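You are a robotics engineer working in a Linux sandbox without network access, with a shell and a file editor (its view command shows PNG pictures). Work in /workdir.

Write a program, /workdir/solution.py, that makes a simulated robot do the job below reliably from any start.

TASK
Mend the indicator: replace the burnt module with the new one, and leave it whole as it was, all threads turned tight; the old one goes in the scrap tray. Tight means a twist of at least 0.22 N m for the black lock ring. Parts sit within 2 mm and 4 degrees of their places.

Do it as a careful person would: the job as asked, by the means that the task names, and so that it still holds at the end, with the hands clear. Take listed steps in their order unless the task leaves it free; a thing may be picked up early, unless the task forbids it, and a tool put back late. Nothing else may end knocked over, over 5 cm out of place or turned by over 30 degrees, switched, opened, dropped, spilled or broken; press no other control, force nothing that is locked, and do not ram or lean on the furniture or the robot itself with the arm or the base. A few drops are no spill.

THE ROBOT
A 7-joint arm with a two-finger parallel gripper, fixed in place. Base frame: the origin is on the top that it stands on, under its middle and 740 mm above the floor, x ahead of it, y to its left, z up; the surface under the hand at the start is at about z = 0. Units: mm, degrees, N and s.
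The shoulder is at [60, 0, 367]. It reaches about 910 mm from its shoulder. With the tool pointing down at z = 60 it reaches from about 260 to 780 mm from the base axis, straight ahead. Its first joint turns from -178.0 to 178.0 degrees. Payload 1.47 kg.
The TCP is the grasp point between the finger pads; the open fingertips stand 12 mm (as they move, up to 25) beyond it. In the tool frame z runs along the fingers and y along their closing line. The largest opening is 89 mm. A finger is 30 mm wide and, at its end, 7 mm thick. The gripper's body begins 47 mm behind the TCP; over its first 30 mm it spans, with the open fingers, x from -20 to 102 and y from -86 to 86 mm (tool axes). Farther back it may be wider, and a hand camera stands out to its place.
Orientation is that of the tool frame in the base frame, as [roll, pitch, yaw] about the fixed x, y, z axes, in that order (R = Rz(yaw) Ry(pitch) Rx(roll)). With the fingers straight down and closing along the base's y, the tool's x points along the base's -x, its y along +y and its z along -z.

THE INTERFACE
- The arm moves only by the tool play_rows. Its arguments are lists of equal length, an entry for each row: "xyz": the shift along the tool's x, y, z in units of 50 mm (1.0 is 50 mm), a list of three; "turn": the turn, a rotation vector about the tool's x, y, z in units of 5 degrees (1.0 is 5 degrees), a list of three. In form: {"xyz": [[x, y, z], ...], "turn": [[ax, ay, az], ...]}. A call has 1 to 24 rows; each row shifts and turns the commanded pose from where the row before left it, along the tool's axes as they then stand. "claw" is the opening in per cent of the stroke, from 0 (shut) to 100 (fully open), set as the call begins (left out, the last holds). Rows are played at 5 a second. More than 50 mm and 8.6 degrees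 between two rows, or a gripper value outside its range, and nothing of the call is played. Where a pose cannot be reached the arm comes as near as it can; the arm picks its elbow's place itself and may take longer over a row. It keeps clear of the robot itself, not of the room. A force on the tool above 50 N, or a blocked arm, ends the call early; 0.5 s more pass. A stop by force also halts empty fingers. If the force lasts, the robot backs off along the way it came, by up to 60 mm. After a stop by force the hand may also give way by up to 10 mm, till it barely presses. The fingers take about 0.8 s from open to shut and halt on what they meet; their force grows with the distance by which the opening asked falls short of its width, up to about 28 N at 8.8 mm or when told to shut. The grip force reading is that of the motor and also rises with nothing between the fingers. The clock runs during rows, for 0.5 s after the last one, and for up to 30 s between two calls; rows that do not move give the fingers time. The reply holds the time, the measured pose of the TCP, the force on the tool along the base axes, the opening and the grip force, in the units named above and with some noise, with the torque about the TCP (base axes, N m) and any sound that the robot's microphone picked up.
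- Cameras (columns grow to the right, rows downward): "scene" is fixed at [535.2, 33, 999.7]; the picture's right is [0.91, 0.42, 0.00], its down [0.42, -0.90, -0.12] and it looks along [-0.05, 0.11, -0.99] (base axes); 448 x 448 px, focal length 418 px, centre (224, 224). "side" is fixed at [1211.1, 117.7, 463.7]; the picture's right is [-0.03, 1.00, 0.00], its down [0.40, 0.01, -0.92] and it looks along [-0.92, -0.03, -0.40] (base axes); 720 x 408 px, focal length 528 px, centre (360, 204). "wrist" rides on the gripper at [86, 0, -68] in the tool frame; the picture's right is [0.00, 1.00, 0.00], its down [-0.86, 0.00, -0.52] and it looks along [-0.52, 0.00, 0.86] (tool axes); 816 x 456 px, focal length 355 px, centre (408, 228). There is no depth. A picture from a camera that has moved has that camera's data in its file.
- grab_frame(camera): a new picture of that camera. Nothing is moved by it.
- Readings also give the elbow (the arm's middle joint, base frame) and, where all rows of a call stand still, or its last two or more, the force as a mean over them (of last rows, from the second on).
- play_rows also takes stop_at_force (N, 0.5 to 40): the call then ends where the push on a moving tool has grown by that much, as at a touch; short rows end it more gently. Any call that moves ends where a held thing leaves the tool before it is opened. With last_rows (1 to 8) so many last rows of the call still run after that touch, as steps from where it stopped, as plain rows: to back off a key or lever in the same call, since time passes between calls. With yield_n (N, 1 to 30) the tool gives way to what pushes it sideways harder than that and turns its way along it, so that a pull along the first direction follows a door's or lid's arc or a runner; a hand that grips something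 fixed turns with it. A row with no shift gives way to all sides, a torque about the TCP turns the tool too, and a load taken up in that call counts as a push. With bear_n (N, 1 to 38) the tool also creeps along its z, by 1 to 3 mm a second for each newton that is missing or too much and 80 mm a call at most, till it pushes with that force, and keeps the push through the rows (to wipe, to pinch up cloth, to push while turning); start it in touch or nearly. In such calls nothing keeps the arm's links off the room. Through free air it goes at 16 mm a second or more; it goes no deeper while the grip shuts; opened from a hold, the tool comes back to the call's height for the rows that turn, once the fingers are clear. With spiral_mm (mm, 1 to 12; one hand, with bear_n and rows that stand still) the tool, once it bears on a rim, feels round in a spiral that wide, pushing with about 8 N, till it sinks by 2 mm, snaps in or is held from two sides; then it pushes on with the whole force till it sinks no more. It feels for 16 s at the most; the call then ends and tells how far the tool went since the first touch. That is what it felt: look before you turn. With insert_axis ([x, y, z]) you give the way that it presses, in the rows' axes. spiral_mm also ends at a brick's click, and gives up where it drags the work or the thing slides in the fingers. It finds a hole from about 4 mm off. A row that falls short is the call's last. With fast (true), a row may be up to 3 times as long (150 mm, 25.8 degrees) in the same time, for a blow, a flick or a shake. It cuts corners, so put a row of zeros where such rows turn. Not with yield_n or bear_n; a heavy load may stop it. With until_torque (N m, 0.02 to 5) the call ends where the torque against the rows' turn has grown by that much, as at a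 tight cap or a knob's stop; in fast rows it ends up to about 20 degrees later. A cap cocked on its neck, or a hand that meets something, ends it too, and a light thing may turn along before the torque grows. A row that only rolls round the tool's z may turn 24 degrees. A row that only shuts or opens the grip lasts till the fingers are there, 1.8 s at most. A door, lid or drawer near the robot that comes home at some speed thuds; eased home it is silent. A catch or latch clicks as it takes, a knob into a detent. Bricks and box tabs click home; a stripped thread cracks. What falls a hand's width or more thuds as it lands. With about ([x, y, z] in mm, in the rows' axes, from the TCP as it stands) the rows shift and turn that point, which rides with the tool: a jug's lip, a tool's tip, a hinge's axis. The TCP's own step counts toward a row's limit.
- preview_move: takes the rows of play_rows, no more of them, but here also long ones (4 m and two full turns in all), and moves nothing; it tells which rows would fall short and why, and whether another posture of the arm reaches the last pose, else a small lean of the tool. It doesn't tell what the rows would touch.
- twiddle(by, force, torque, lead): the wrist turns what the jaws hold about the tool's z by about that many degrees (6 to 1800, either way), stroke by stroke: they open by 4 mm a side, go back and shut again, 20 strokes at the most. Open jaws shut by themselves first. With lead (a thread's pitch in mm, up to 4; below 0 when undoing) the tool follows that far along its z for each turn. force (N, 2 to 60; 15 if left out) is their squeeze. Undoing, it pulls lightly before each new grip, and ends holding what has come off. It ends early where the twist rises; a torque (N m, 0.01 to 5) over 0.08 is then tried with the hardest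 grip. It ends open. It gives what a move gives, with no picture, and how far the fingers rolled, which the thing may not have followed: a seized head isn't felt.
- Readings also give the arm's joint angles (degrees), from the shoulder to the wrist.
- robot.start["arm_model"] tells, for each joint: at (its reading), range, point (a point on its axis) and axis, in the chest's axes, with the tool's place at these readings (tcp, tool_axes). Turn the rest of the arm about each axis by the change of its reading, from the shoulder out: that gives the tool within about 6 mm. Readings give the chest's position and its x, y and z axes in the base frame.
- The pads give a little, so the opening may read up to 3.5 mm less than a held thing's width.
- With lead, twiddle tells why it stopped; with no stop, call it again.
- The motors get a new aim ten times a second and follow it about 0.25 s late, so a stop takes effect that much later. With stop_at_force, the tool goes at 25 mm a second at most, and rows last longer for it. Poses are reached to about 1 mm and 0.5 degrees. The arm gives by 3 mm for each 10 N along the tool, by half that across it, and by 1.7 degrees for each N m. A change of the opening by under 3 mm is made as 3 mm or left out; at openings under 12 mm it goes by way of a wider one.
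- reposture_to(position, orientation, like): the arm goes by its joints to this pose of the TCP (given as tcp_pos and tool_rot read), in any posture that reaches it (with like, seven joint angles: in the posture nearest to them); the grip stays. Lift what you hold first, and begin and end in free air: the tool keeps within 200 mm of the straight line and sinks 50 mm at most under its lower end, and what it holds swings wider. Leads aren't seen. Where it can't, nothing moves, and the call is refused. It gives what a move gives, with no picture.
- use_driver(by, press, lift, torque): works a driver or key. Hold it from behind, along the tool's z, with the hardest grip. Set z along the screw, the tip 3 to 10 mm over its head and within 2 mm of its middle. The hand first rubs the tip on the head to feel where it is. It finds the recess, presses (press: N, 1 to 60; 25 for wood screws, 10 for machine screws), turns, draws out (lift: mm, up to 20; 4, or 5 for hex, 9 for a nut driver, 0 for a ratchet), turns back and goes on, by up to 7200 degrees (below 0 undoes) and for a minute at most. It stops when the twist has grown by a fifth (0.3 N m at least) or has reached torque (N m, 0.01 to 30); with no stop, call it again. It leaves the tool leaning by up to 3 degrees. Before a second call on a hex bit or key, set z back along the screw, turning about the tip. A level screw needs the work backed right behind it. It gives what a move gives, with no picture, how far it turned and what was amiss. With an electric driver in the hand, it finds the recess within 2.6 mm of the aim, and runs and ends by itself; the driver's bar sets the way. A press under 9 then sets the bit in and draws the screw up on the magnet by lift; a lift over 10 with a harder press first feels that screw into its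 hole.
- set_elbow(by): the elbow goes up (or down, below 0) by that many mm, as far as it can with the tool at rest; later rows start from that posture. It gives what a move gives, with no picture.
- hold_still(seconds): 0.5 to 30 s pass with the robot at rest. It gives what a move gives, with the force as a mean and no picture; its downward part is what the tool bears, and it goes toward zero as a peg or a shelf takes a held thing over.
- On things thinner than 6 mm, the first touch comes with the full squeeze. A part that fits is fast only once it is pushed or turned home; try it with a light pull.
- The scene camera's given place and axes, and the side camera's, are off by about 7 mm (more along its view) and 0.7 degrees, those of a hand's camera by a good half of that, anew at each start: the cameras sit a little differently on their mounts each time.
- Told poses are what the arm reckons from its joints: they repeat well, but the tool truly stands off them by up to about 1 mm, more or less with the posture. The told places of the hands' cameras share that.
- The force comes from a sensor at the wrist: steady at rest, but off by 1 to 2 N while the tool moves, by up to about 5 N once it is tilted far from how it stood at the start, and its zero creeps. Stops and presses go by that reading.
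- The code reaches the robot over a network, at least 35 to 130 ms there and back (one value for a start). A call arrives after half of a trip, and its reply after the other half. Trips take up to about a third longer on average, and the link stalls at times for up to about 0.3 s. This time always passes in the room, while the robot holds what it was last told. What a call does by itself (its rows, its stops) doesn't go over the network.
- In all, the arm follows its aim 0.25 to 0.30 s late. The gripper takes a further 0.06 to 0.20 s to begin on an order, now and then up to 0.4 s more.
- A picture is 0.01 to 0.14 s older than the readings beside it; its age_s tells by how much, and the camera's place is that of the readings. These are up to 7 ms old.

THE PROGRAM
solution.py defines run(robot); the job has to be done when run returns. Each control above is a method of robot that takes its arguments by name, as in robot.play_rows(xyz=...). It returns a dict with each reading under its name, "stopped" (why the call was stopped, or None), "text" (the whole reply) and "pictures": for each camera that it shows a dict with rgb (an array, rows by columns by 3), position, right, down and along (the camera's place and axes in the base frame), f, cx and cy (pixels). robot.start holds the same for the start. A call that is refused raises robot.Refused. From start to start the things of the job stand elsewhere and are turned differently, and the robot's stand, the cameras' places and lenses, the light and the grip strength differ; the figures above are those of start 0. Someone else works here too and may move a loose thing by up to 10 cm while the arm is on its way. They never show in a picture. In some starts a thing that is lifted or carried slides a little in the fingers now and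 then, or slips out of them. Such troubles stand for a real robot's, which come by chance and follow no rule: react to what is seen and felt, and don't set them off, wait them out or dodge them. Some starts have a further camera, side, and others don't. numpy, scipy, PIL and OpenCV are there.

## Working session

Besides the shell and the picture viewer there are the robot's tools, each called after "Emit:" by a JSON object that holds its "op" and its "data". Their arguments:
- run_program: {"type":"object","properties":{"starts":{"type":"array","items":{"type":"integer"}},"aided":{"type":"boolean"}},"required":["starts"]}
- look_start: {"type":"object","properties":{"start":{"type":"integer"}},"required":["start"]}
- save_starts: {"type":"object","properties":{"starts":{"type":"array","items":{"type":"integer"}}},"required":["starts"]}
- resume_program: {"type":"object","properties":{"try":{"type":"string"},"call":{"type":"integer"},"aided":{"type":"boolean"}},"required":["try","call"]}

Start 0 reads:
clock: 0.0
tcp_pos: [452.6, 98.4, 344.2]
tool_rot: [-179.9, 0.1, 179.9]
ft_force: [-0.1, -0.1, -0.1]
wrist_torque: [0.01, -0.01, 0.0]
grip_width: 88.8
gripper_force: 0.0
joint angles: [93.7, -39.5, -64.7, 125.4, -36.3, 77.0, -135.3]
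elbow: [118.1, -166.1, 607.0]
chest position: [-0.1, -0.2, 367.1]
chest axes: [[1.0, -0.0004, 0.0], [0.0004, 1.0, 0.0], [0.0, 0.0, 1.0]]
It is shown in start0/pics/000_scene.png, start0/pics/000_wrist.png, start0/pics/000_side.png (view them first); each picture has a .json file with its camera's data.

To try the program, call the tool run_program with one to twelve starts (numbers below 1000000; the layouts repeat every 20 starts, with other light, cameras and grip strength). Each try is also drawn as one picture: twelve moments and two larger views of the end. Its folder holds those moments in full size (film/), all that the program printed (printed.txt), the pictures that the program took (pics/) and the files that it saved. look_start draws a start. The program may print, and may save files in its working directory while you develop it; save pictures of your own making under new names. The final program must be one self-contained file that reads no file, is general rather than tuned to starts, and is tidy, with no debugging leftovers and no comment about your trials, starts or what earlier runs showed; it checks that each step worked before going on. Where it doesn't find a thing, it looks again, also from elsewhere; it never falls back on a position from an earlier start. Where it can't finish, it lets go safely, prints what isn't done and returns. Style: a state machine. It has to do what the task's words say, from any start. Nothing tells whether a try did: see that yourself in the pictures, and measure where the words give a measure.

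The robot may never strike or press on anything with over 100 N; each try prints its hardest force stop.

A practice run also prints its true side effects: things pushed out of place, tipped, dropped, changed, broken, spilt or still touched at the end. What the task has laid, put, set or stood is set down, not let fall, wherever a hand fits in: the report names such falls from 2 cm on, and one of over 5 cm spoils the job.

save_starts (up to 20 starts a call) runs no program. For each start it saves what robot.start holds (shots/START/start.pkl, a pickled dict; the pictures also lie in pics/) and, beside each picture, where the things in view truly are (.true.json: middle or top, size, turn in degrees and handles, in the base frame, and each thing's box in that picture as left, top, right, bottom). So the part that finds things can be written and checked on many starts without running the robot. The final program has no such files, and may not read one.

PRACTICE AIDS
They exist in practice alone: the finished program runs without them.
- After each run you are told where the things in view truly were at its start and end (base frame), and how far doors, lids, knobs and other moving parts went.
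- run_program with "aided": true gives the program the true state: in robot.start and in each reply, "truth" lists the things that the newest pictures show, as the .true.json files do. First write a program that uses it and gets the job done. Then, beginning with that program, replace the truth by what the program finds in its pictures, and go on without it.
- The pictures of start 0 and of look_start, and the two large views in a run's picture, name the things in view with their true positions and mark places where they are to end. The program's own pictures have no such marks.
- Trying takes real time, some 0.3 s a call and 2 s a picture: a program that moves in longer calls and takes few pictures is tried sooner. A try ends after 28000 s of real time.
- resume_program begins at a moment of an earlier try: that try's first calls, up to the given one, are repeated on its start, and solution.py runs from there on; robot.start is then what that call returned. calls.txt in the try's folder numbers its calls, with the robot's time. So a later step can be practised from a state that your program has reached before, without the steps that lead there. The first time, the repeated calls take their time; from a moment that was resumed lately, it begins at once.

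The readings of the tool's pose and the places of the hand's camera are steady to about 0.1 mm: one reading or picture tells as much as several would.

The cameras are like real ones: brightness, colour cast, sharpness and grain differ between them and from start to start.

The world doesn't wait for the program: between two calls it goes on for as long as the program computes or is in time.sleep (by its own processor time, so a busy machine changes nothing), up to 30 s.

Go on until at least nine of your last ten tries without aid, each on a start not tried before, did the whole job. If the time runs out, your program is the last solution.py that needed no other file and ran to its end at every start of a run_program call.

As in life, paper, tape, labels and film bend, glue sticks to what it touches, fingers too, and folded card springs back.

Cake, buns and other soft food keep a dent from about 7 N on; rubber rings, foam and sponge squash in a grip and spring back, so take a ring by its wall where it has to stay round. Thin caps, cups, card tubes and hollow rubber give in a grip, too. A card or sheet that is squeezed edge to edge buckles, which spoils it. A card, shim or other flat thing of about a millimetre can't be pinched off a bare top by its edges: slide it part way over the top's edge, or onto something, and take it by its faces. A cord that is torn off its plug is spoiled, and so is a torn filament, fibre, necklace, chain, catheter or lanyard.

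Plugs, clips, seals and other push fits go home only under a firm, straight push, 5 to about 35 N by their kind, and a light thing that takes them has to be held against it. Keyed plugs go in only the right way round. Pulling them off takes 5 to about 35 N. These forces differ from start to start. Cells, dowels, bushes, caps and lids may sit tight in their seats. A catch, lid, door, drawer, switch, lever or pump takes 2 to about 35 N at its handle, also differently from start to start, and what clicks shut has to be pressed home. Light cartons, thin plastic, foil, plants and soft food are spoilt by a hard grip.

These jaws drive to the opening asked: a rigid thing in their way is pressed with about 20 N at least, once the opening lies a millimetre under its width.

```bash
cd /workdir; ls -laR . | head -50; cat start0/pics/*.json; nproc; free -g; python3 -c "import cv2, scipy, numpy; print(cv2.__version__, scipy.__version__, numpy.__version__)"
```

```text
.:
total 16
drwxr-xr-x  4 agent agent 4096 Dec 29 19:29 .
drwxr-xr-x 22 root  root  4096 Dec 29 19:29 ..
drwxr-xr-x  2 agent agent 4096 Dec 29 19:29 pics
drwxr-xr-x  3 agent agent 4096 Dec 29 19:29 start0

./pics:
total 8
drwxr-xr-x 2 agent agent 4096 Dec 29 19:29 .
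drwxr-xr-x 4 agent agent 4096 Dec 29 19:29 ..

./start0:
total 12
drwxr-xr-x 3 agent agent 4096 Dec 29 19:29 .
drwxr-xr-x 4 agent agent 4096 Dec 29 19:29 ..
drwxr-xr-x 2 agent agent 4096 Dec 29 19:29 pics

./start0/pics:
total 1072
drwxr-xr-x 2 agent agent   4096 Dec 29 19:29 .
drwxr-xr-x 3 agent agent   4096 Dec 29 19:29 ..
-rw-r--r-- 1 agent agent    191 Jan  1  1970 000_scene.json
-rw-r--r-- 1 agent agent 229675 Jan  1  1970 000_scene.png
-rw-r--r-- 1 agent agent    196 Jan  1  1970 000_side.json
-rw-r--r-- 1 agent agent 407567 Jan  1  1970 000_side.png
-rw-r--r-- 1 agent agent    193 Jan  1  1970 000_wrist.json
-rw-r--r-- 1 agent agent 431824 Jan  1  1970 000_wrist.png
{"position": [535.2, 33.0, 999.7], "right": [0.9071, 0.421, 0.0], "down": [0.418, -0.9008, -0.1175], "along": [-0.0495, 0.1066, -0.9931], "f": 417.9, "cx": 224.0, "cy": 224.0, "age_s": 0.098}{"position": [1211.1, 117.7, 463.7], "right": [-0.0278, 0.9996, 0.0], "down": [0.3986, 0.0111, -0.9171], "along": [-0.9167, -0.0255, -0.3987], "f": 527.6, "cx": 360.0, "cy": 204.0, "age_s": 0.075}{"position": [365.9, 98.1, 411.9], "right": [0.0016, 1.0, -0.0001], "down": [0.8549, -0.0013, 0.5189], "along": [0.5188, -0.0009, -0.8549], "f": 354.7, "cx": 408.0, "cy": 228.0, "age_s": 0.029}2
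               total        used        free      shared  buff/cache   available
Mem:               3           0           3           0           0           3
Swap:              0           0           0
4.12.0 1.16.1 2.3.5
```

View /workdir/start0/pics/000_scene.png

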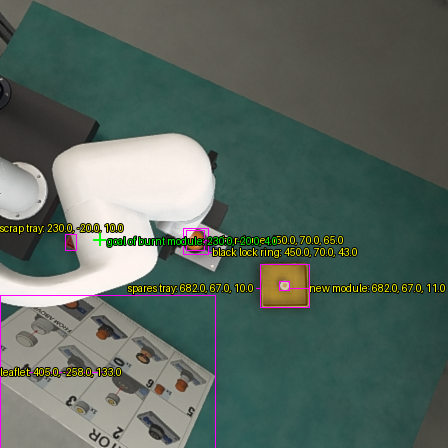

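View /workdir/start0/pics/000_wrist.png

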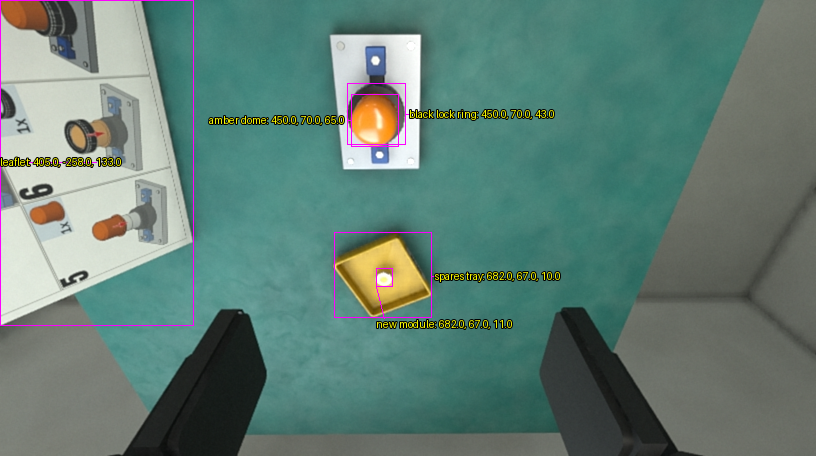

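View /workdir/start0/pics/000_side.png

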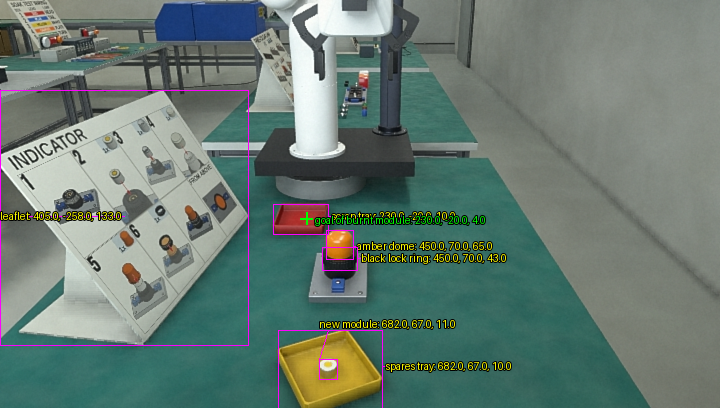

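Emit:
{"op": "save_starts", "data": {"starts": [0,1,2,3,4,5,6,7,8,9,10,11,12,13,14,15,16,17,18,19]}}

```text
shots/0: start.pkl, pics/000_scene.true.json, pics/000_wrist.true.json, pics/000_side.true.json
shots/1: start.pkl, pics/000_scene.true.json, pics/000_wrist.true.json, pics/000_side.true.json
shots/2: start.pkl, pics/000_scene.true.json, pics/000_wrist.true.json, pics/000_side.true.json
shots/3: start.pkl, pics/000_scene.true.json, pics/000_wrist.true.json, pics/000_side.true.json
shots/4: start.pkl, pics/000_scene.true.json, pics/000_wrist.true.json, pics/000_side.true.json
shots/5: start.pkl, pics/000_scene.true.json, pics/000_wrist.true.json, pics/000_side.true.json
shots/6: start.pkl, pics/000_scene.true.json, pics/000_wrist.true.json, pics/000_side.true.json
shots/7: start.pkl, pics/000_scene.true.json, pics/000_wrist.true.json, pics/000_side.true.json
shots/8: start.pkl, pics/000_scene.true.json, pics/000_wrist.true.json, pics/000_side.true.json
shots/9: start.pkl, pics/000_scene.true.json, pics/000_wrist.true.json, pics/000_side.true.json
shots/10: start.pkl, pics/000_scene.true.json, pics/000_wrist.true.json, pics/000_side.true.json
shots/11: start.pkl, pics/000_scene.true.json, pics/000_wrist.true.json, pics/000_side.true.json
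shots/12: start.pkl, pics/000_scene.true.json, pics/000_wrist.true.json, pics/000_side.true.json
shots/13: start.pkl, pics/000_scene.true.json, pics/000_wrist.true.json, pics/000_side.true.json
shots/14: start.pkl, pics/000_scene.true.json, pics/000_wrist.true.json, pics/000_side.true.json
shots/15: start.pkl, pics/000_scene.true.json, pics/000_wrist.true.json, pics/000_side.true.json
shots/16: start.pkl, pics/000_scene.true.json, pics/000_wrist.true.json, pics/000_side.true.json
shots/17: start.pkl, pics/000_scene.true.json, pics/000_wrist.true.json, pics/000_side.true.json
shots/18: start.pkl, pics/000_scene.true.json, pics/000_wrist.true.json, pics/000_side.true.json
shots/19: start.pkl, pics/000_scene.true.json, pics/000_wrist.true.json, pics/000_side.true.json
```

```bash
cd /workdir; ls -R shots | head -40; cat shots/0/pics/*.true.json; python3 -c "
import pickle
d=pickle.load(open('shots/0/start.pkl','rb'))
for k,v in d.items():
    if k!='pictures': print(k,v)
print({k:{a:(b if a!='rgb' else b.shape) for a,b in v.items()} for k,v in d['pictures'].items()})
"
```

```text
shots:
0
1
10
11
12
13
14
15
16
17
18
19
2
3
4
5
6
7
8
9

shots/0:
pics
start.pkl

shots/0/pics:
000_scene.json
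000_scene.png
000_scene.true.json
000_side.json
000_side.png
000_side.true.json
000_wrist.json
000_wrist.png
000_wrist.true.json

shots/1:
pics
start.pkl
{"time_s": 0.0, "things": [{"name": "new module", "centre": [682.0, 67.0, 11.0], "size": [22.0, 22.0, 14.0], "yaw": -154.0, "tilt": 0, "foot_top_z": [4.0, 18.0], "box": [279, 281, 289, 290]}, {"name": "amber dome", "centre": [450.0, 70.0, 65.0], "size": [49.0, 49.0, 43.0], "yaw": 180.0, "tilt": 0, "foot_top_z": [44.0, 87.0], "box": [186, 230, 204, 250]}, {"name": "black lock ring", "centre": [450.0, 70.0, 43.0], "size": [58.0, 58.0, 16.0], "yaw": 180.0, "tilt": 0, "foot_top_z": [35.0, 51.0], "box": [183, 228, 208, 254]}, {"name": "scrap", "top": [230.0, -20.0, 4.0], "size": [104.0, 94.0], "yaw": 180.0}, {"name": "spares tray", "centre": [682.0, 67.0, 10.0], "size": [110.0, 100.0, 20.0], "yaw": -154.0, "tilt": 0, "foot_top_z": [0.0, 20.0], "box": [260, 264, 309, 307]}, {"name": "scrap tray", "centre": [230.0, -20.0, 10.0], "size": [110.0, 100.0, 20.0], "yaw": 180.0, "tilt": 0, "foot_top_z": [0.0, 20.0], "box": [65, 234, 76, 250]}, {"name": "leaflet", "centre": [405.0, -258.0, 133.0], "size": [420.0, 193.0, 265.0], "yaw": 172.0, "tilt": 0, "foot_top_z": [0.0, 265.0], "box": [0, 295, 215, 448]}]}{"time_s": 0.0, "things": [{"name": "new module", "centre": [682.0, 67.0, 11.0], "size": [22.0, 22.0, 14.0], "yaw": -154.0, "tilt": 0, "foot_top_z": [4.0, 18.0], "box": [319, 359, 337, 379]}, {"name": "amber dome", "centre": [450.0, 70.0, 65.0], "size": [49.0, 49.0, 43.0], "yaw": 180.0, "tilt": 0, "foot_top_z": [44.0, 87.0], "box": [326, 230, 353, 259]}, {"name": "black lock ring", "centre": [450.0, 70.0, 43.0], "size": [58.0, 58.0, 16.0], "yaw": 180.0, "tilt": 0, "foot_top_z": [35.0, 51.0], "box": [322, 247, 357, 270]}, {"name": "scrap",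 "top": [230.0, -20.0, 4.0], "size": [104.0, 94.0], "yaw": 180.0}, {"name": "spares tray", "centre": [682.0, 67.0, 10.0], "size": [110.0, 100.0, 20.0], "yaw": -154.0, "tilt": 0, "foot_top_z": [0.0, 20.0], "box": [278, 330, 382, 408]}, {"name": "scrap tray", "centre": [230.0, -20.0, 10.0], "size": [110.0, 100.0, 20.0], "yaw": 180.0, "tilt": 0, "foot_top_z": [0.0, 20.0], "box": [273, 204, 328, 234]}, {"name": "leaflet", "centre": [405.0, -258.0, 133.0], "size": [420.0, 193.0, 265.0], "yaw": 172.0, "tilt": 0, "foot_top_z": [0.0, 265.0], "box": [0, 90, 248, 345]}]}{"time_s": 0.0, "things": [{"name": "new module", "centre": [682.0, 67.0, 11.0], "size": [22.0, 22.0, 14.0], "yaw": -154.0, "tilt": 0, "foot_top_z": [4.0, 18.0], "box": [376, 268, 392, 286]}, {"name": "amber dome", "centre": [450.0, 70.0, 65.0], "size": [49.0, 49.0, 43.0], "yaw": 180.0, "tilt": 0, "foot_top_z": [44.0, 87.0], "box": [351, 94, 398, 146]}, {"name": "black lock ring", "centre": [450.0, 70.0, 43.0], "size": [58.0, 58.0, 16.0], "yaw": 180.0, "tilt": 0, "foot_top_z": [35.0, 51.0], "box": [347, 83, 405, 144]}, {"name": "scrap", "top": [230.0, -20.0, 4.0], "size": [104.0, 94.0], "yaw": 180.0}, {"name": "spares tray", "centre": [682.0, 67.0, 10.0], "size": [110.0, 100.0, 20.0], "yaw": -154.0, "tilt": 0, "foot_top_z": [0.0, 20.0], "box": [334, 232, 431, 317]}, {"name": "scrap tray", "centre": [230.0, -20.0, 10.0], "size": [110.0, 100.0, 20.0], "yaw": 180.0, "tilt": 0, "foot_top_z": [0.0, 20.0]}, {"name": "leaflet", "centre": [405.0, -258.0, 133.0], "size": [420.0, 193.0, 265.0], "yaw": 172.0, "tilt": 0, "foot_top_z": [0.0, 265.0], "box": [0, 0, 193, 325]}]}stopped None
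text clock: 0.0
tcp_pos: [452.6, 98.4, 344.2]
tool_rot: [-179.9, 0.1, 179.9]
ft_force: [-0.1, -0.1, -0.1]
wrist_torque: [0.01, -0.01, 0.0]
grip_width: 88.8
gripper_force: 0.0
joint angles: [93.7, -39.5, -64.7, 125.4, -36.3, 77.0, -135.3]
elbow: [118.1, -166.1, 607.0]
chest position: [-0.1, -0.2, 367.1]
chest axes: [[1.0, -0.0004, 0.0], [0.0004, 1.0, 0.0], [0.0, 0.0, 1.0]]
clock 0.0
tcp_pos [452.6, 98.4, 344.2]
tool_rot [-179.9, 0.1, 179.9]
ft_force [-0.1, -0.1, -0.1]
wrist_torque [0.01, -0.01, 0.0]
grip_width 88.8
gripper_force 0.0
joint angles [93.7, -39.5, -64.7, 125.4, -36.3, 77.0, -135.3]
elbow [118.1, -166.1, 607.0]
chest position [-0.1, -0.2, 367.1]
chest axes [[1.0, -0.0004, 0.0], [0.0004, 1.0, 0.0], [0.0, 0.0, 1.0]]
arm_model {'at': [93.7, -39.52, -64.7, 125.42, -36.3, 76.98, -135.34], 'range': [[-175.0, 175.0], [-116.0, 118.0], [-175.0, 175.0], [-3.0, 181.0], [-175.0, 175.0], [-95.0, 178.0], [-175.0, 175.0]], 'point': [[60.0, 0.0, 0.0], [60.0, 0.0, 0.0], [72.0, -186.0, 226.1], [118.3, -165.7, 240.3], [398.2, 45.7, 224.1], [398.2, 45.7, 224.1], [452.4, 99.0, 127.1]], 'axis': [[0.0, 0.0, 1.0], [-0.9979, -0.0645, 0.0], [0.041, -0.635, 0.7714], [-0.4715, 0.6684, 0.5752], [0.6941, 0.6837, -0.2255], [-0.7021, 0.7121, -0.0018], [0.0012, -0.0014, -1.0]], 'slides': [False, False, False, False, False, False, False], 'tcp': [452.6, 98.8, -22.7], 'tool_axes': [[-1.0, 0.0011, -0.0012], [0.0012, 1.0, -0.0014], [0.0012, -0.0014, -1.0]]}
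{'scene': {'position': array([535.2,  33. , 999.7]), 'right': array([0.9071, 0.421 , 0.    ]), 'down': array([ 0.418 , -0.9008, -0.1175]), 'along': array([-0.0495,  0.1066, -0.9931]), 'f': 417.9, 'cx': 224.0, 'cy': 224.0, 'age_s': 0.098, 'rgb': (448, 448, 3)}, 'wrist': {'position': array([365.9,  98.1, 411.9]), 'right': array([ 1.6e-03,  1.0e+00, -1.0e-04]), 'down': array([ 0.8549, -0.0013,  0.5189]), 'along': array([ 0.5188, -0.0009, -0.8549]), 'f': 354.7, 'cx': 408.0, 'cy': 228.0, 'age_s': 0.029, 'rgb': (456, 816, 3)}, 'side': {'position': array([1211.1,  117.7,  463.7]), 'right': array([-0.0278,  0.9996,  0.    ]), 'down': array([ 0.3986,  0.0111, -0.9171]), 'along': array([-0.9167, -0.0255, -0.3987]), 'f': 527.6, 'cx': 360.0, 'cy': 204.0, 'age_s': 0.075, 'rgb': (408, 720, 3)}}
```

```bash
cd /workdir; cat > summ.py <<'E'
import json,glob,pickle,numpy as np
for s in range(20):
    d=pickle.load(open(f'shots/{s}/start.pkl','rb'))
    th={}
    for f in glob.glob(f'shots/{s}/pics/*.true.json'):
        for t in json.load(open(f))['things']: th[t['name']]=t
    print(s,d['tcp_pos'],d['tool_rot'],d['joint angles'],list(d['pictures']), [round(p['f']) for p in d['pictures'].values()])
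    for n,t in th.items():
        if n!='scrap': print('     ',n,t.get('centre'),t['size'],t['yaw'],t.get('foot_top_z'))
E
python3 summ.py
python3 -c "
from PIL import Image
for cam,(w,h),c in (('wrist',(408,228),4),('scene',(336,336),5),('side',(432,245),4)):
    im=Image.new('RGB',(w*c,h*(20//c)))
    for s in range(20):
        try: im.paste(Image.open(f'shots/{s}/pics/000_{cam}.png').resize((w,h)),(s%c*w,s//c*h))
        except Exception as e: print(e)
    im.save(f'/tmp/all_{cam}.png')
"
```

```text
0 [452.6, 98.4, 344.2] [-179.9, 0.1, 179.9] [93.7, -39.5, -64.7, 125.4, -36.3, 77.0, -135.3] ['scene', 'wrist', 'side'] [418, 355, 528]
      new module [682.0, 67.0, 11.0] [22.0, 22.0, 14.0] -154.0 [4.0, 18.0]
      amber dome [450.0, 70.0, 65.0] [49.0, 49.0, 43.0] 180.0 [44.0, 87.0]
      black lock ring [450.0, 70.0, 43.0] [58.0, 58.0, 16.0] 180.0 [35.0, 51.0]
      spares tray [682.0, 67.0, 10.0] [110.0, 100.0, 20.0] -154.0 [0.0, 20.0]
      scrap tray [230.0, -20.0, 10.0] [110.0, 100.0, 20.0] 180.0 [0.0, 20.0]
      leaflet [405.0, -258.0, 133.0] [420.0, 193.0, 265.0] 172.0 [0.0, 265.0]
1 [31.2, -464.6, 318.5] [179.9, 0.0, -180.0] [-93.8, -0.2, 0.3, 118.5, 0.0, 61.7, 86.4] ['scene', 'wrist', 'side'] [615, 355, 560]
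      new module [191.0, -401.0, 11.0] [22.0, 22.0, 14.0] 5.0 [4.0, 18.0]
      amber dome [400.0, -370.0, 65.0] [49.0, 49.0, 43.0] 0.0 [44.0, 87.0]
      black lock ring [400.0, -370.0, 43.0] [58.0, 58.0, 16.0] 0.0 [35.0, 51.0]
      spares tray [191.0, -401.0, 10.0] [110.0, 100.0, 20.0] 5.0 [0.0, 20.0]
2 [461.1, -38.6, 288.9] [180.0, -0.1, 180.0] [83.9, 59.0, -108.4, 129.5, 54.9, 83.2, 131.3] ['scene', 'wrist', 'side'] [424, 355, 560]
      new module [678.0, -21.0, 11.0] [22.0, 22.0, 14.0] -158.0 [4.0, 18.0]
      amber dome [450.0, -30.0, 65.0] [49.0, 49.0, 43.0] 180.0 [44.0, 87.0]
      black lock ring [450.0, -30.0, 43.0] [58.0, 58.0, 16.0] 180.0 [35.0, 51.0]
      spares tray [678.0, -21.0, 10.0] [110.0, 100.0, 20.0] -158.0 [0.0, 20.0]
      scrap tray [230.0, -120.0, 10.0] [110.0, 100.0, 20.0] 180.0 [0.0, 20.0]
      leaflet [327.0, -358.0, 133.0] [420.0, 193.0, 265.0] -175.0 [0.0, 265.0]
3 [378.9, 359.5, 320.2] [-180.0, 0.0, 180.0] [42.6, 2.5, 6.0, 115.2, -0.3, 62.2, -131.3] ['scene', 'wrist', 'side'] [536, 355, 560]
      new module [732.0, 13.0, 11.0] [22.0, 22.0, 14.0] -179.0 [4.0, 18.0]
      amber dome [550.0, 70.0, 65.0] [49.0, 49.0, 43.0] 180.0 [44.0, 87.0]
      black lock ring [550.0, 70.0, 43.0] [58.0, 58.0, 16.0] 180.0 [35.0, 51.0]
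4 [478.3, 236.9, 305.3] [180.0, 0.0, 180.0] [12.3, 3.6, 17.6, 116.6, -1.2, 60.0, -149.5] ['scene', 'wrist', 'side'] [615, 355, 560]
      new module [657.0, -25.0, 11.0] [22.0, 22.0, 14.0] -156.0 [4.0, 18.0]
      amber dome [500.0, 20.0, 65.0] [49.0, 49.0, 43.0] 180.0 [44.0, 87.0]
      black lock ring [500.0, 20.0, 43.0] [58.0, 58.0, 16.0] 180.0 [35.0, 51.0]
      spares tray [657.0, -25.0, 10.0] [110.0, 100.0, 20.0] -156.0 [0.0, 20.0]
5 [407.6, 131.5, 285.0] [180.0, 0.0, -179.9] [75.4, -25.7, -51.0, 139.7, -23.1, 59.3, -140.4] ['scene', 'wrist', 'side'] [459, 355, 560]
      new module [782.0, 29.0, 11.0] [22.0, 22.0, 14.0] 167.0 [4.0, 18.0]
      amber dome [550.0, 70.0, 65.0] [49.0, 49.0, 43.0] -180.0 [44.0, 87.0]
      black lock ring [550.0, 70.0, 43.0] [58.0, 58.0, 16.0] -180.0 [35.0, 51.0]
      scrap tray [330.0, -20.0, 10.0] [110.0, 100.0, 20.0] -180.0 [0.0, 20.0]
      leaflet [534.0, -216.0, 133.0] [420.0, 193.0, 265.0] 173.0 [0.0, 265.0]
6 [459.6, -15.0, 359.0] [180.0, 0.1, 179.9] [79.2, -43.8, -63.0, 124.0, -38.6, 81.7, -149.0] ['scene', 'wrist', 'side'] [498, 355, 560]
      new module [732.0, 0.0, 11.0] [22.0, 22.0, 14.0] 162.0 [4.0, 18.0]
      amber dome [550.0, 120.0, 65.0] [49.0, 49.0, 43.0] 180.0 [44.0, 87.0]
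      black lock ring [550.0, 120.0, 43.0] [58.0, 58.0, 16.0] 180.0 [35.0, 51.0]
      leaflet [483.0, -216.0, 133.0] [420.0, 193.0, 265.0] 175.0 [0.0, 265.0]
      scrap tray [330.0, 30.0, 10.0] [110.0, 100.0, 20.0] 180.0 [0.0, 20.0]
      spares tray [732.0, 0.0, 10.0] [110.0, 100.0, 20.0] 162.0 [0.0, 20.0]
7 [307.3, 353.8, 371.6] [-180.0, 0.0, -180.0] [49.0, -8.8, 5.7, 119.0, 0.9, 69.7, -125.8] ['scene', 'wrist', 'side'] [546, 355, 560]
      new module [692.0, 61.0, 11.0] [22.0, 22.0, 14.0] -172.0 [4.0, 18.0]
      amber dome [500.0, 120.0, 65.0] [49.0, 49.0, 43.0] 180.0 [44.0, 87.0]
      black lock ring [500.0, 120.0, 43.0] [58.0, 58.0, 16.0] 180.0 [35.0, 51.0]
8 [460.2, 51.2, 269.0] [-180.0, 0.0, 180.0] [85.5, -31.0, -72.3, 134.3, -34.2, 60.9, -145.8] ['scene', 'wrist', 'side'] [558, 355, 560]
      new module [594.0, 9.0, 11.0] [22.0, 22.0, 14.0] 150.0 [4.0, 18.0]
      amber dome [450.0, 70.0, 65.0] [49.0, 49.0, 43.0] 180.0 [44.0, 87.0]
      black lock ring [450.0, 70.0, 43.0] [58.0, 58.0, 16.0] 180.0 [35.0, 51.0]
      spares tray [594.0, 9.0, 10.0] [110.0, 100.0, 20.0] 150.0 [0.0, 20.0]
      leaflet [475.0, -248.0, 133.0] [420.0, 193.0, 265.0] -172.0 [0.0, 265.0]
      scrap tray [230.0, -20.0, 10.0] [110.0, 100.0, 20.0] 180.0 [0.0, 20.0]
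9 [241.9, 297.4, 351.5] [-180.0, -0.1, 179.9] [50.7, -24.7, 6.8, 136.6, 3.1, 68.0, -124.2] ['scene', 'wrist', 'side'] [558, 355, 551]
      new module [323.0, 640.0, 11.0] [22.0, 22.0, 14.0] -112.0 [4.0, 18.0]
      amber dome [280.0, 450.0, 65.0] [49.0, 49.0, 43.0] -90.0 [44.0, 87.0]
      black lock ring [280.0, 450.0, 43.0] [58.0, 58.0, 16.0] -90.0 [35.0, 51.0]
      scrap tray [370.0, 230.0, 10.0] [110.0, 100.0, 20.0] -90.0 [0.0, 20.0]
      leaflet [558.0, 441.0, 133.0] [420.0, 193.0, 265.0] -90.0 [0.0, 265.0]
10 [382.9, -165.0, 365.4] [-180.0, 0.0, 179.9] [-32.8, -22.2, 5.0, 132.4, 2.0, 69.8, 151.2] ['scene', 'wrist', 'side'] [615, 355, 560]
      new module [652.0, -40.0, 11.0] [22.0, 22.0, 14.0] 169.0 [4.0, 18.0]
      amber dome [500.0, 20.0, 65.0] [49.0, 49.0, 43.0] 180.0 [44.0, 87.0]
      black lock ring [500.0, 20.0, 43.0] [58.0, 58.0, 16.0] 180.0 [35.0, 51.0]
      leaflet [579.0, -278.0, 133.0] [420.0, 193.0, 265.0] 178.0 [0.0, 265.0]
      scrap tray [280.0, -70.0, 10.0] [110.0, 100.0, 20.0] 180.0 [0.0, 20.0]
11 [486.3, 220.9, 294.6] [-180.0, 0.1, -180.0] [9.5, 4.1, 18.3, 117.9, -1.5, 58.2, -151.5] ['scene', 'wrist', 'side'] [513, 355, 560]
      new module [626.0, -100.0, 11.0] [22.0, 22.0, 14.0] 155.0 [4.0, 18.0]
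      amber dome [450.0, -30.0, 65.0] [49.0, 49.0, 43.0] 180.0 [44.0, 87.0]
      black lock ring [450.0, -30.0, 43.0] [58.0, 58.0, 16.0] 180.0 [35.0, 51.0]
12 [334.6, 125.8, 263.4] [-180.0, 0.1, -180.0] [57.4, -34.1, -31.9, 154.4, -20.7, 57.1, -138.3] ['scene', 'wrist', 'side'] [615, 355, 560]
      new module [471.0, 158.0, 11.0] [22.0, 22.0, 14.0] -61.0 [4.0, 18.0]
      amber dome [516.0, -120.0, 65.0] [49.0, 49.0, 43.0] -45.0 [44.0, 87.0]
      black lock ring [516.0, -120.0, 43.0] [58.0, 58.0, 16.0] -45.0 [35.0, 51.0]
      spares tray [471.0, 158.0, 10.0] [110.0, 100.0, 20.0] -61.0 [0.0, 20.0]
13 [404.0, -150.8, 335.5] [179.9, 0.1, -180.0] [-44.6, -19.5, 18.9, 134.1, 7.0, 64.6, 150.3] ['scene', 'wrist', 'side'] [478, 355, 560]
      new module [669.0, -339.0, 11.0] [22.0, 22.0, 14.0] 178.0 [4.0, 18.0]
      amber dome [500.0, -230.0, 65.0] [49.0, 49.0, 43.0] 180.0 [44.0, 87.0]
      black lock ring [500.0, -230.0, 43.0] [58.0, 58.0, 16.0] 180.0 [35.0, 51.0]
      scrap tray [280.0, -320.0, 10.0] [110.0, 100.0, 20.0] 180.0 [0.0, 20.0]
14 [434.8, 257.1, 296.3] [-180.0, 0.0, -180.0] [28.9, -1.0, 5.5, 123.3, 0.1, 57.6, -145.6] ['scene', 'wrist', 'side'] [615, 355, 560]
      new module [643.0, -61.0, 11.0] [22.0, 22.0, 14.0] -158.0 [4.0, 18.0]
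      amber dome [450.0, -80.0, 65.0] [49.0, 49.0, 43.0] -180.0 [44.0, 87.0]
      black lock ring [450.0, -80.0, 43.0] [58.0, 58.0, 16.0] -180.0 [35.0, 51.0]
15 [72.0, 403.7, 333.0] [-179.9, 0.0, -179.9] [82.0, -12.6, 5.9, 129.2, 1.5, 63.5, -93.1] ['scene', 'wrist', 'side'] [502, 355, 520]
      new module [232.0, 411.0, 11.0] [22.0, 22.0, 14.0] -2.0 [4.0, 18.0]
      amber dome [450.0, 280.0, 65.0] [49.0, 49.0, 43.0] 0.0 [44.0, 87.0]
      black lock ring [450.0, 280.0, 43.0] [58.0, 58.0, 16.0] 0.0 [35.0, 51.0]
      spares tray [232.0, 411.0, 10.0] [110.0, 100.0, 20.0] -2.0 [0.0, 20.0]
16 [460.4, -47.2, 324.8] [-180.0, 0.0, 180.0] [-93.4, -50.7, 67.8, 126.7, 46.3, 81.8, 135.2] ['scene', 'wrist', 'side'] [535, 355, 560]
      new module [758.0, -45.0, 11.0] [22.0, 22.0, 14.0] -162.0 [4.0, 18.0]
      amber dome [550.0, 20.0, 65.0] [49.0, 49.0, 43.0] 180.0 [44.0, 87.0]
      black lock ring [550.0, 20.0, 43.0] [58.0, 58.0, 16.0] 180.0 [35.0, 51.0]
      leaflet [484.0, -268.0, 133.0] [420.0, 193.0, 265.0] -176.0 [0.0, 265.0]
      scrap tray [330.0, -70.0, 10.0] [110.0, 100.0, 20.0] 180.0 [0.0, 20.0]
      spares tray [758.0, -45.0, 10.0] [110.0, 100.0, 20.0] -162.0 [0.0, 20.0]
17 [427.0, -118.6, 362.8] [179.9, -0.1, -180.0] [-45.0, -19.2, 24.0, 128.6, 8.2, 69.3, 154.9] ['scene', 'wrist', 'side'] [538, 355, 560]
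      new module [547.0, -83.0, 11.0] [22.0, 22.0, 14.0] -178.0 [4.0, 18.0]
      amber dome [400.0, 20.0, 65.0] [49.0, 49.0, 43.0] -180.0 [44.0, 87.0]
      black lock ring [400.0, 20.0, 43.0] [58.0, 58.0, 16.0] -180.0 [35.0, 51.0]
      leaflet [333.0, -274.0, 133.0] [420.0, 193.0, 265.0] -177.0 [0.0, 265.0]
      spares tray [547.0, -83.0, 10.0] [110.0, 100.0, 20.0] -178.0 [0.0, 20.0]
      scrap tray [180.0, -70.0, 10.0] [110.0, 100.0, 20.0] -180.0 [0.0, 20.0]
18 [442.4, 199.5, 319.0] [-180.0, 0.0, 180.0] [37.0, -6.8, -9.1, 125.7, -1.2, 61.0, -151.5] ['scene', 'wrist', 'side'] [508, 355, 560]
      new module [712.0, -26.0, 11.0] [22.0, 22.0, 14.0] -152.0 [4.0, 18.0]
      amber dome [500.0, 70.0, 65.0] [49.0, 49.0, 43.0] -180.0 [44.0, 87.0]
      black lock ring [500.0, 70.0, 43.0] [58.0, 58.0, 16.0] -180.0 [35.0, 51.0]
      scrap tray [280.0, -20.0, 10.0] [110.0, 100.0, 20.0] -180.0 [0.0, 20.0]
19 [250.7, -386.7, 371.7] [-180.0, 0.0, -180.0] [-67.7, -8.9, 3.7, 119.2, 0.6, 69.7, 115.8] ['scene', 'wrist', 'side'] [418, 355, 560]
      new module [503.0, -206.0, 11.0] [22.0, 22.0, 14.0] -172.0 [4.0, 18.0]
      amber dome [350.0, -80.0, 65.0] [49.0, 49.0, 43.0] 180.0 [44.0, 87.0]
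      black lock ring [350.0, -80.0, 43.0] [58.0, 58.0, 16.0] 180.0 [35.0, 51.0]
      leaflet [238.0, -423.0, 133.0] [420.0, 193.0, 265.0] -177.0 [0.0, 265.0]
      scrap tray [130.0, -170.0, 10.0] [110.0, 100.0, 20.0] 180.0 [0.0, 20.0]
```

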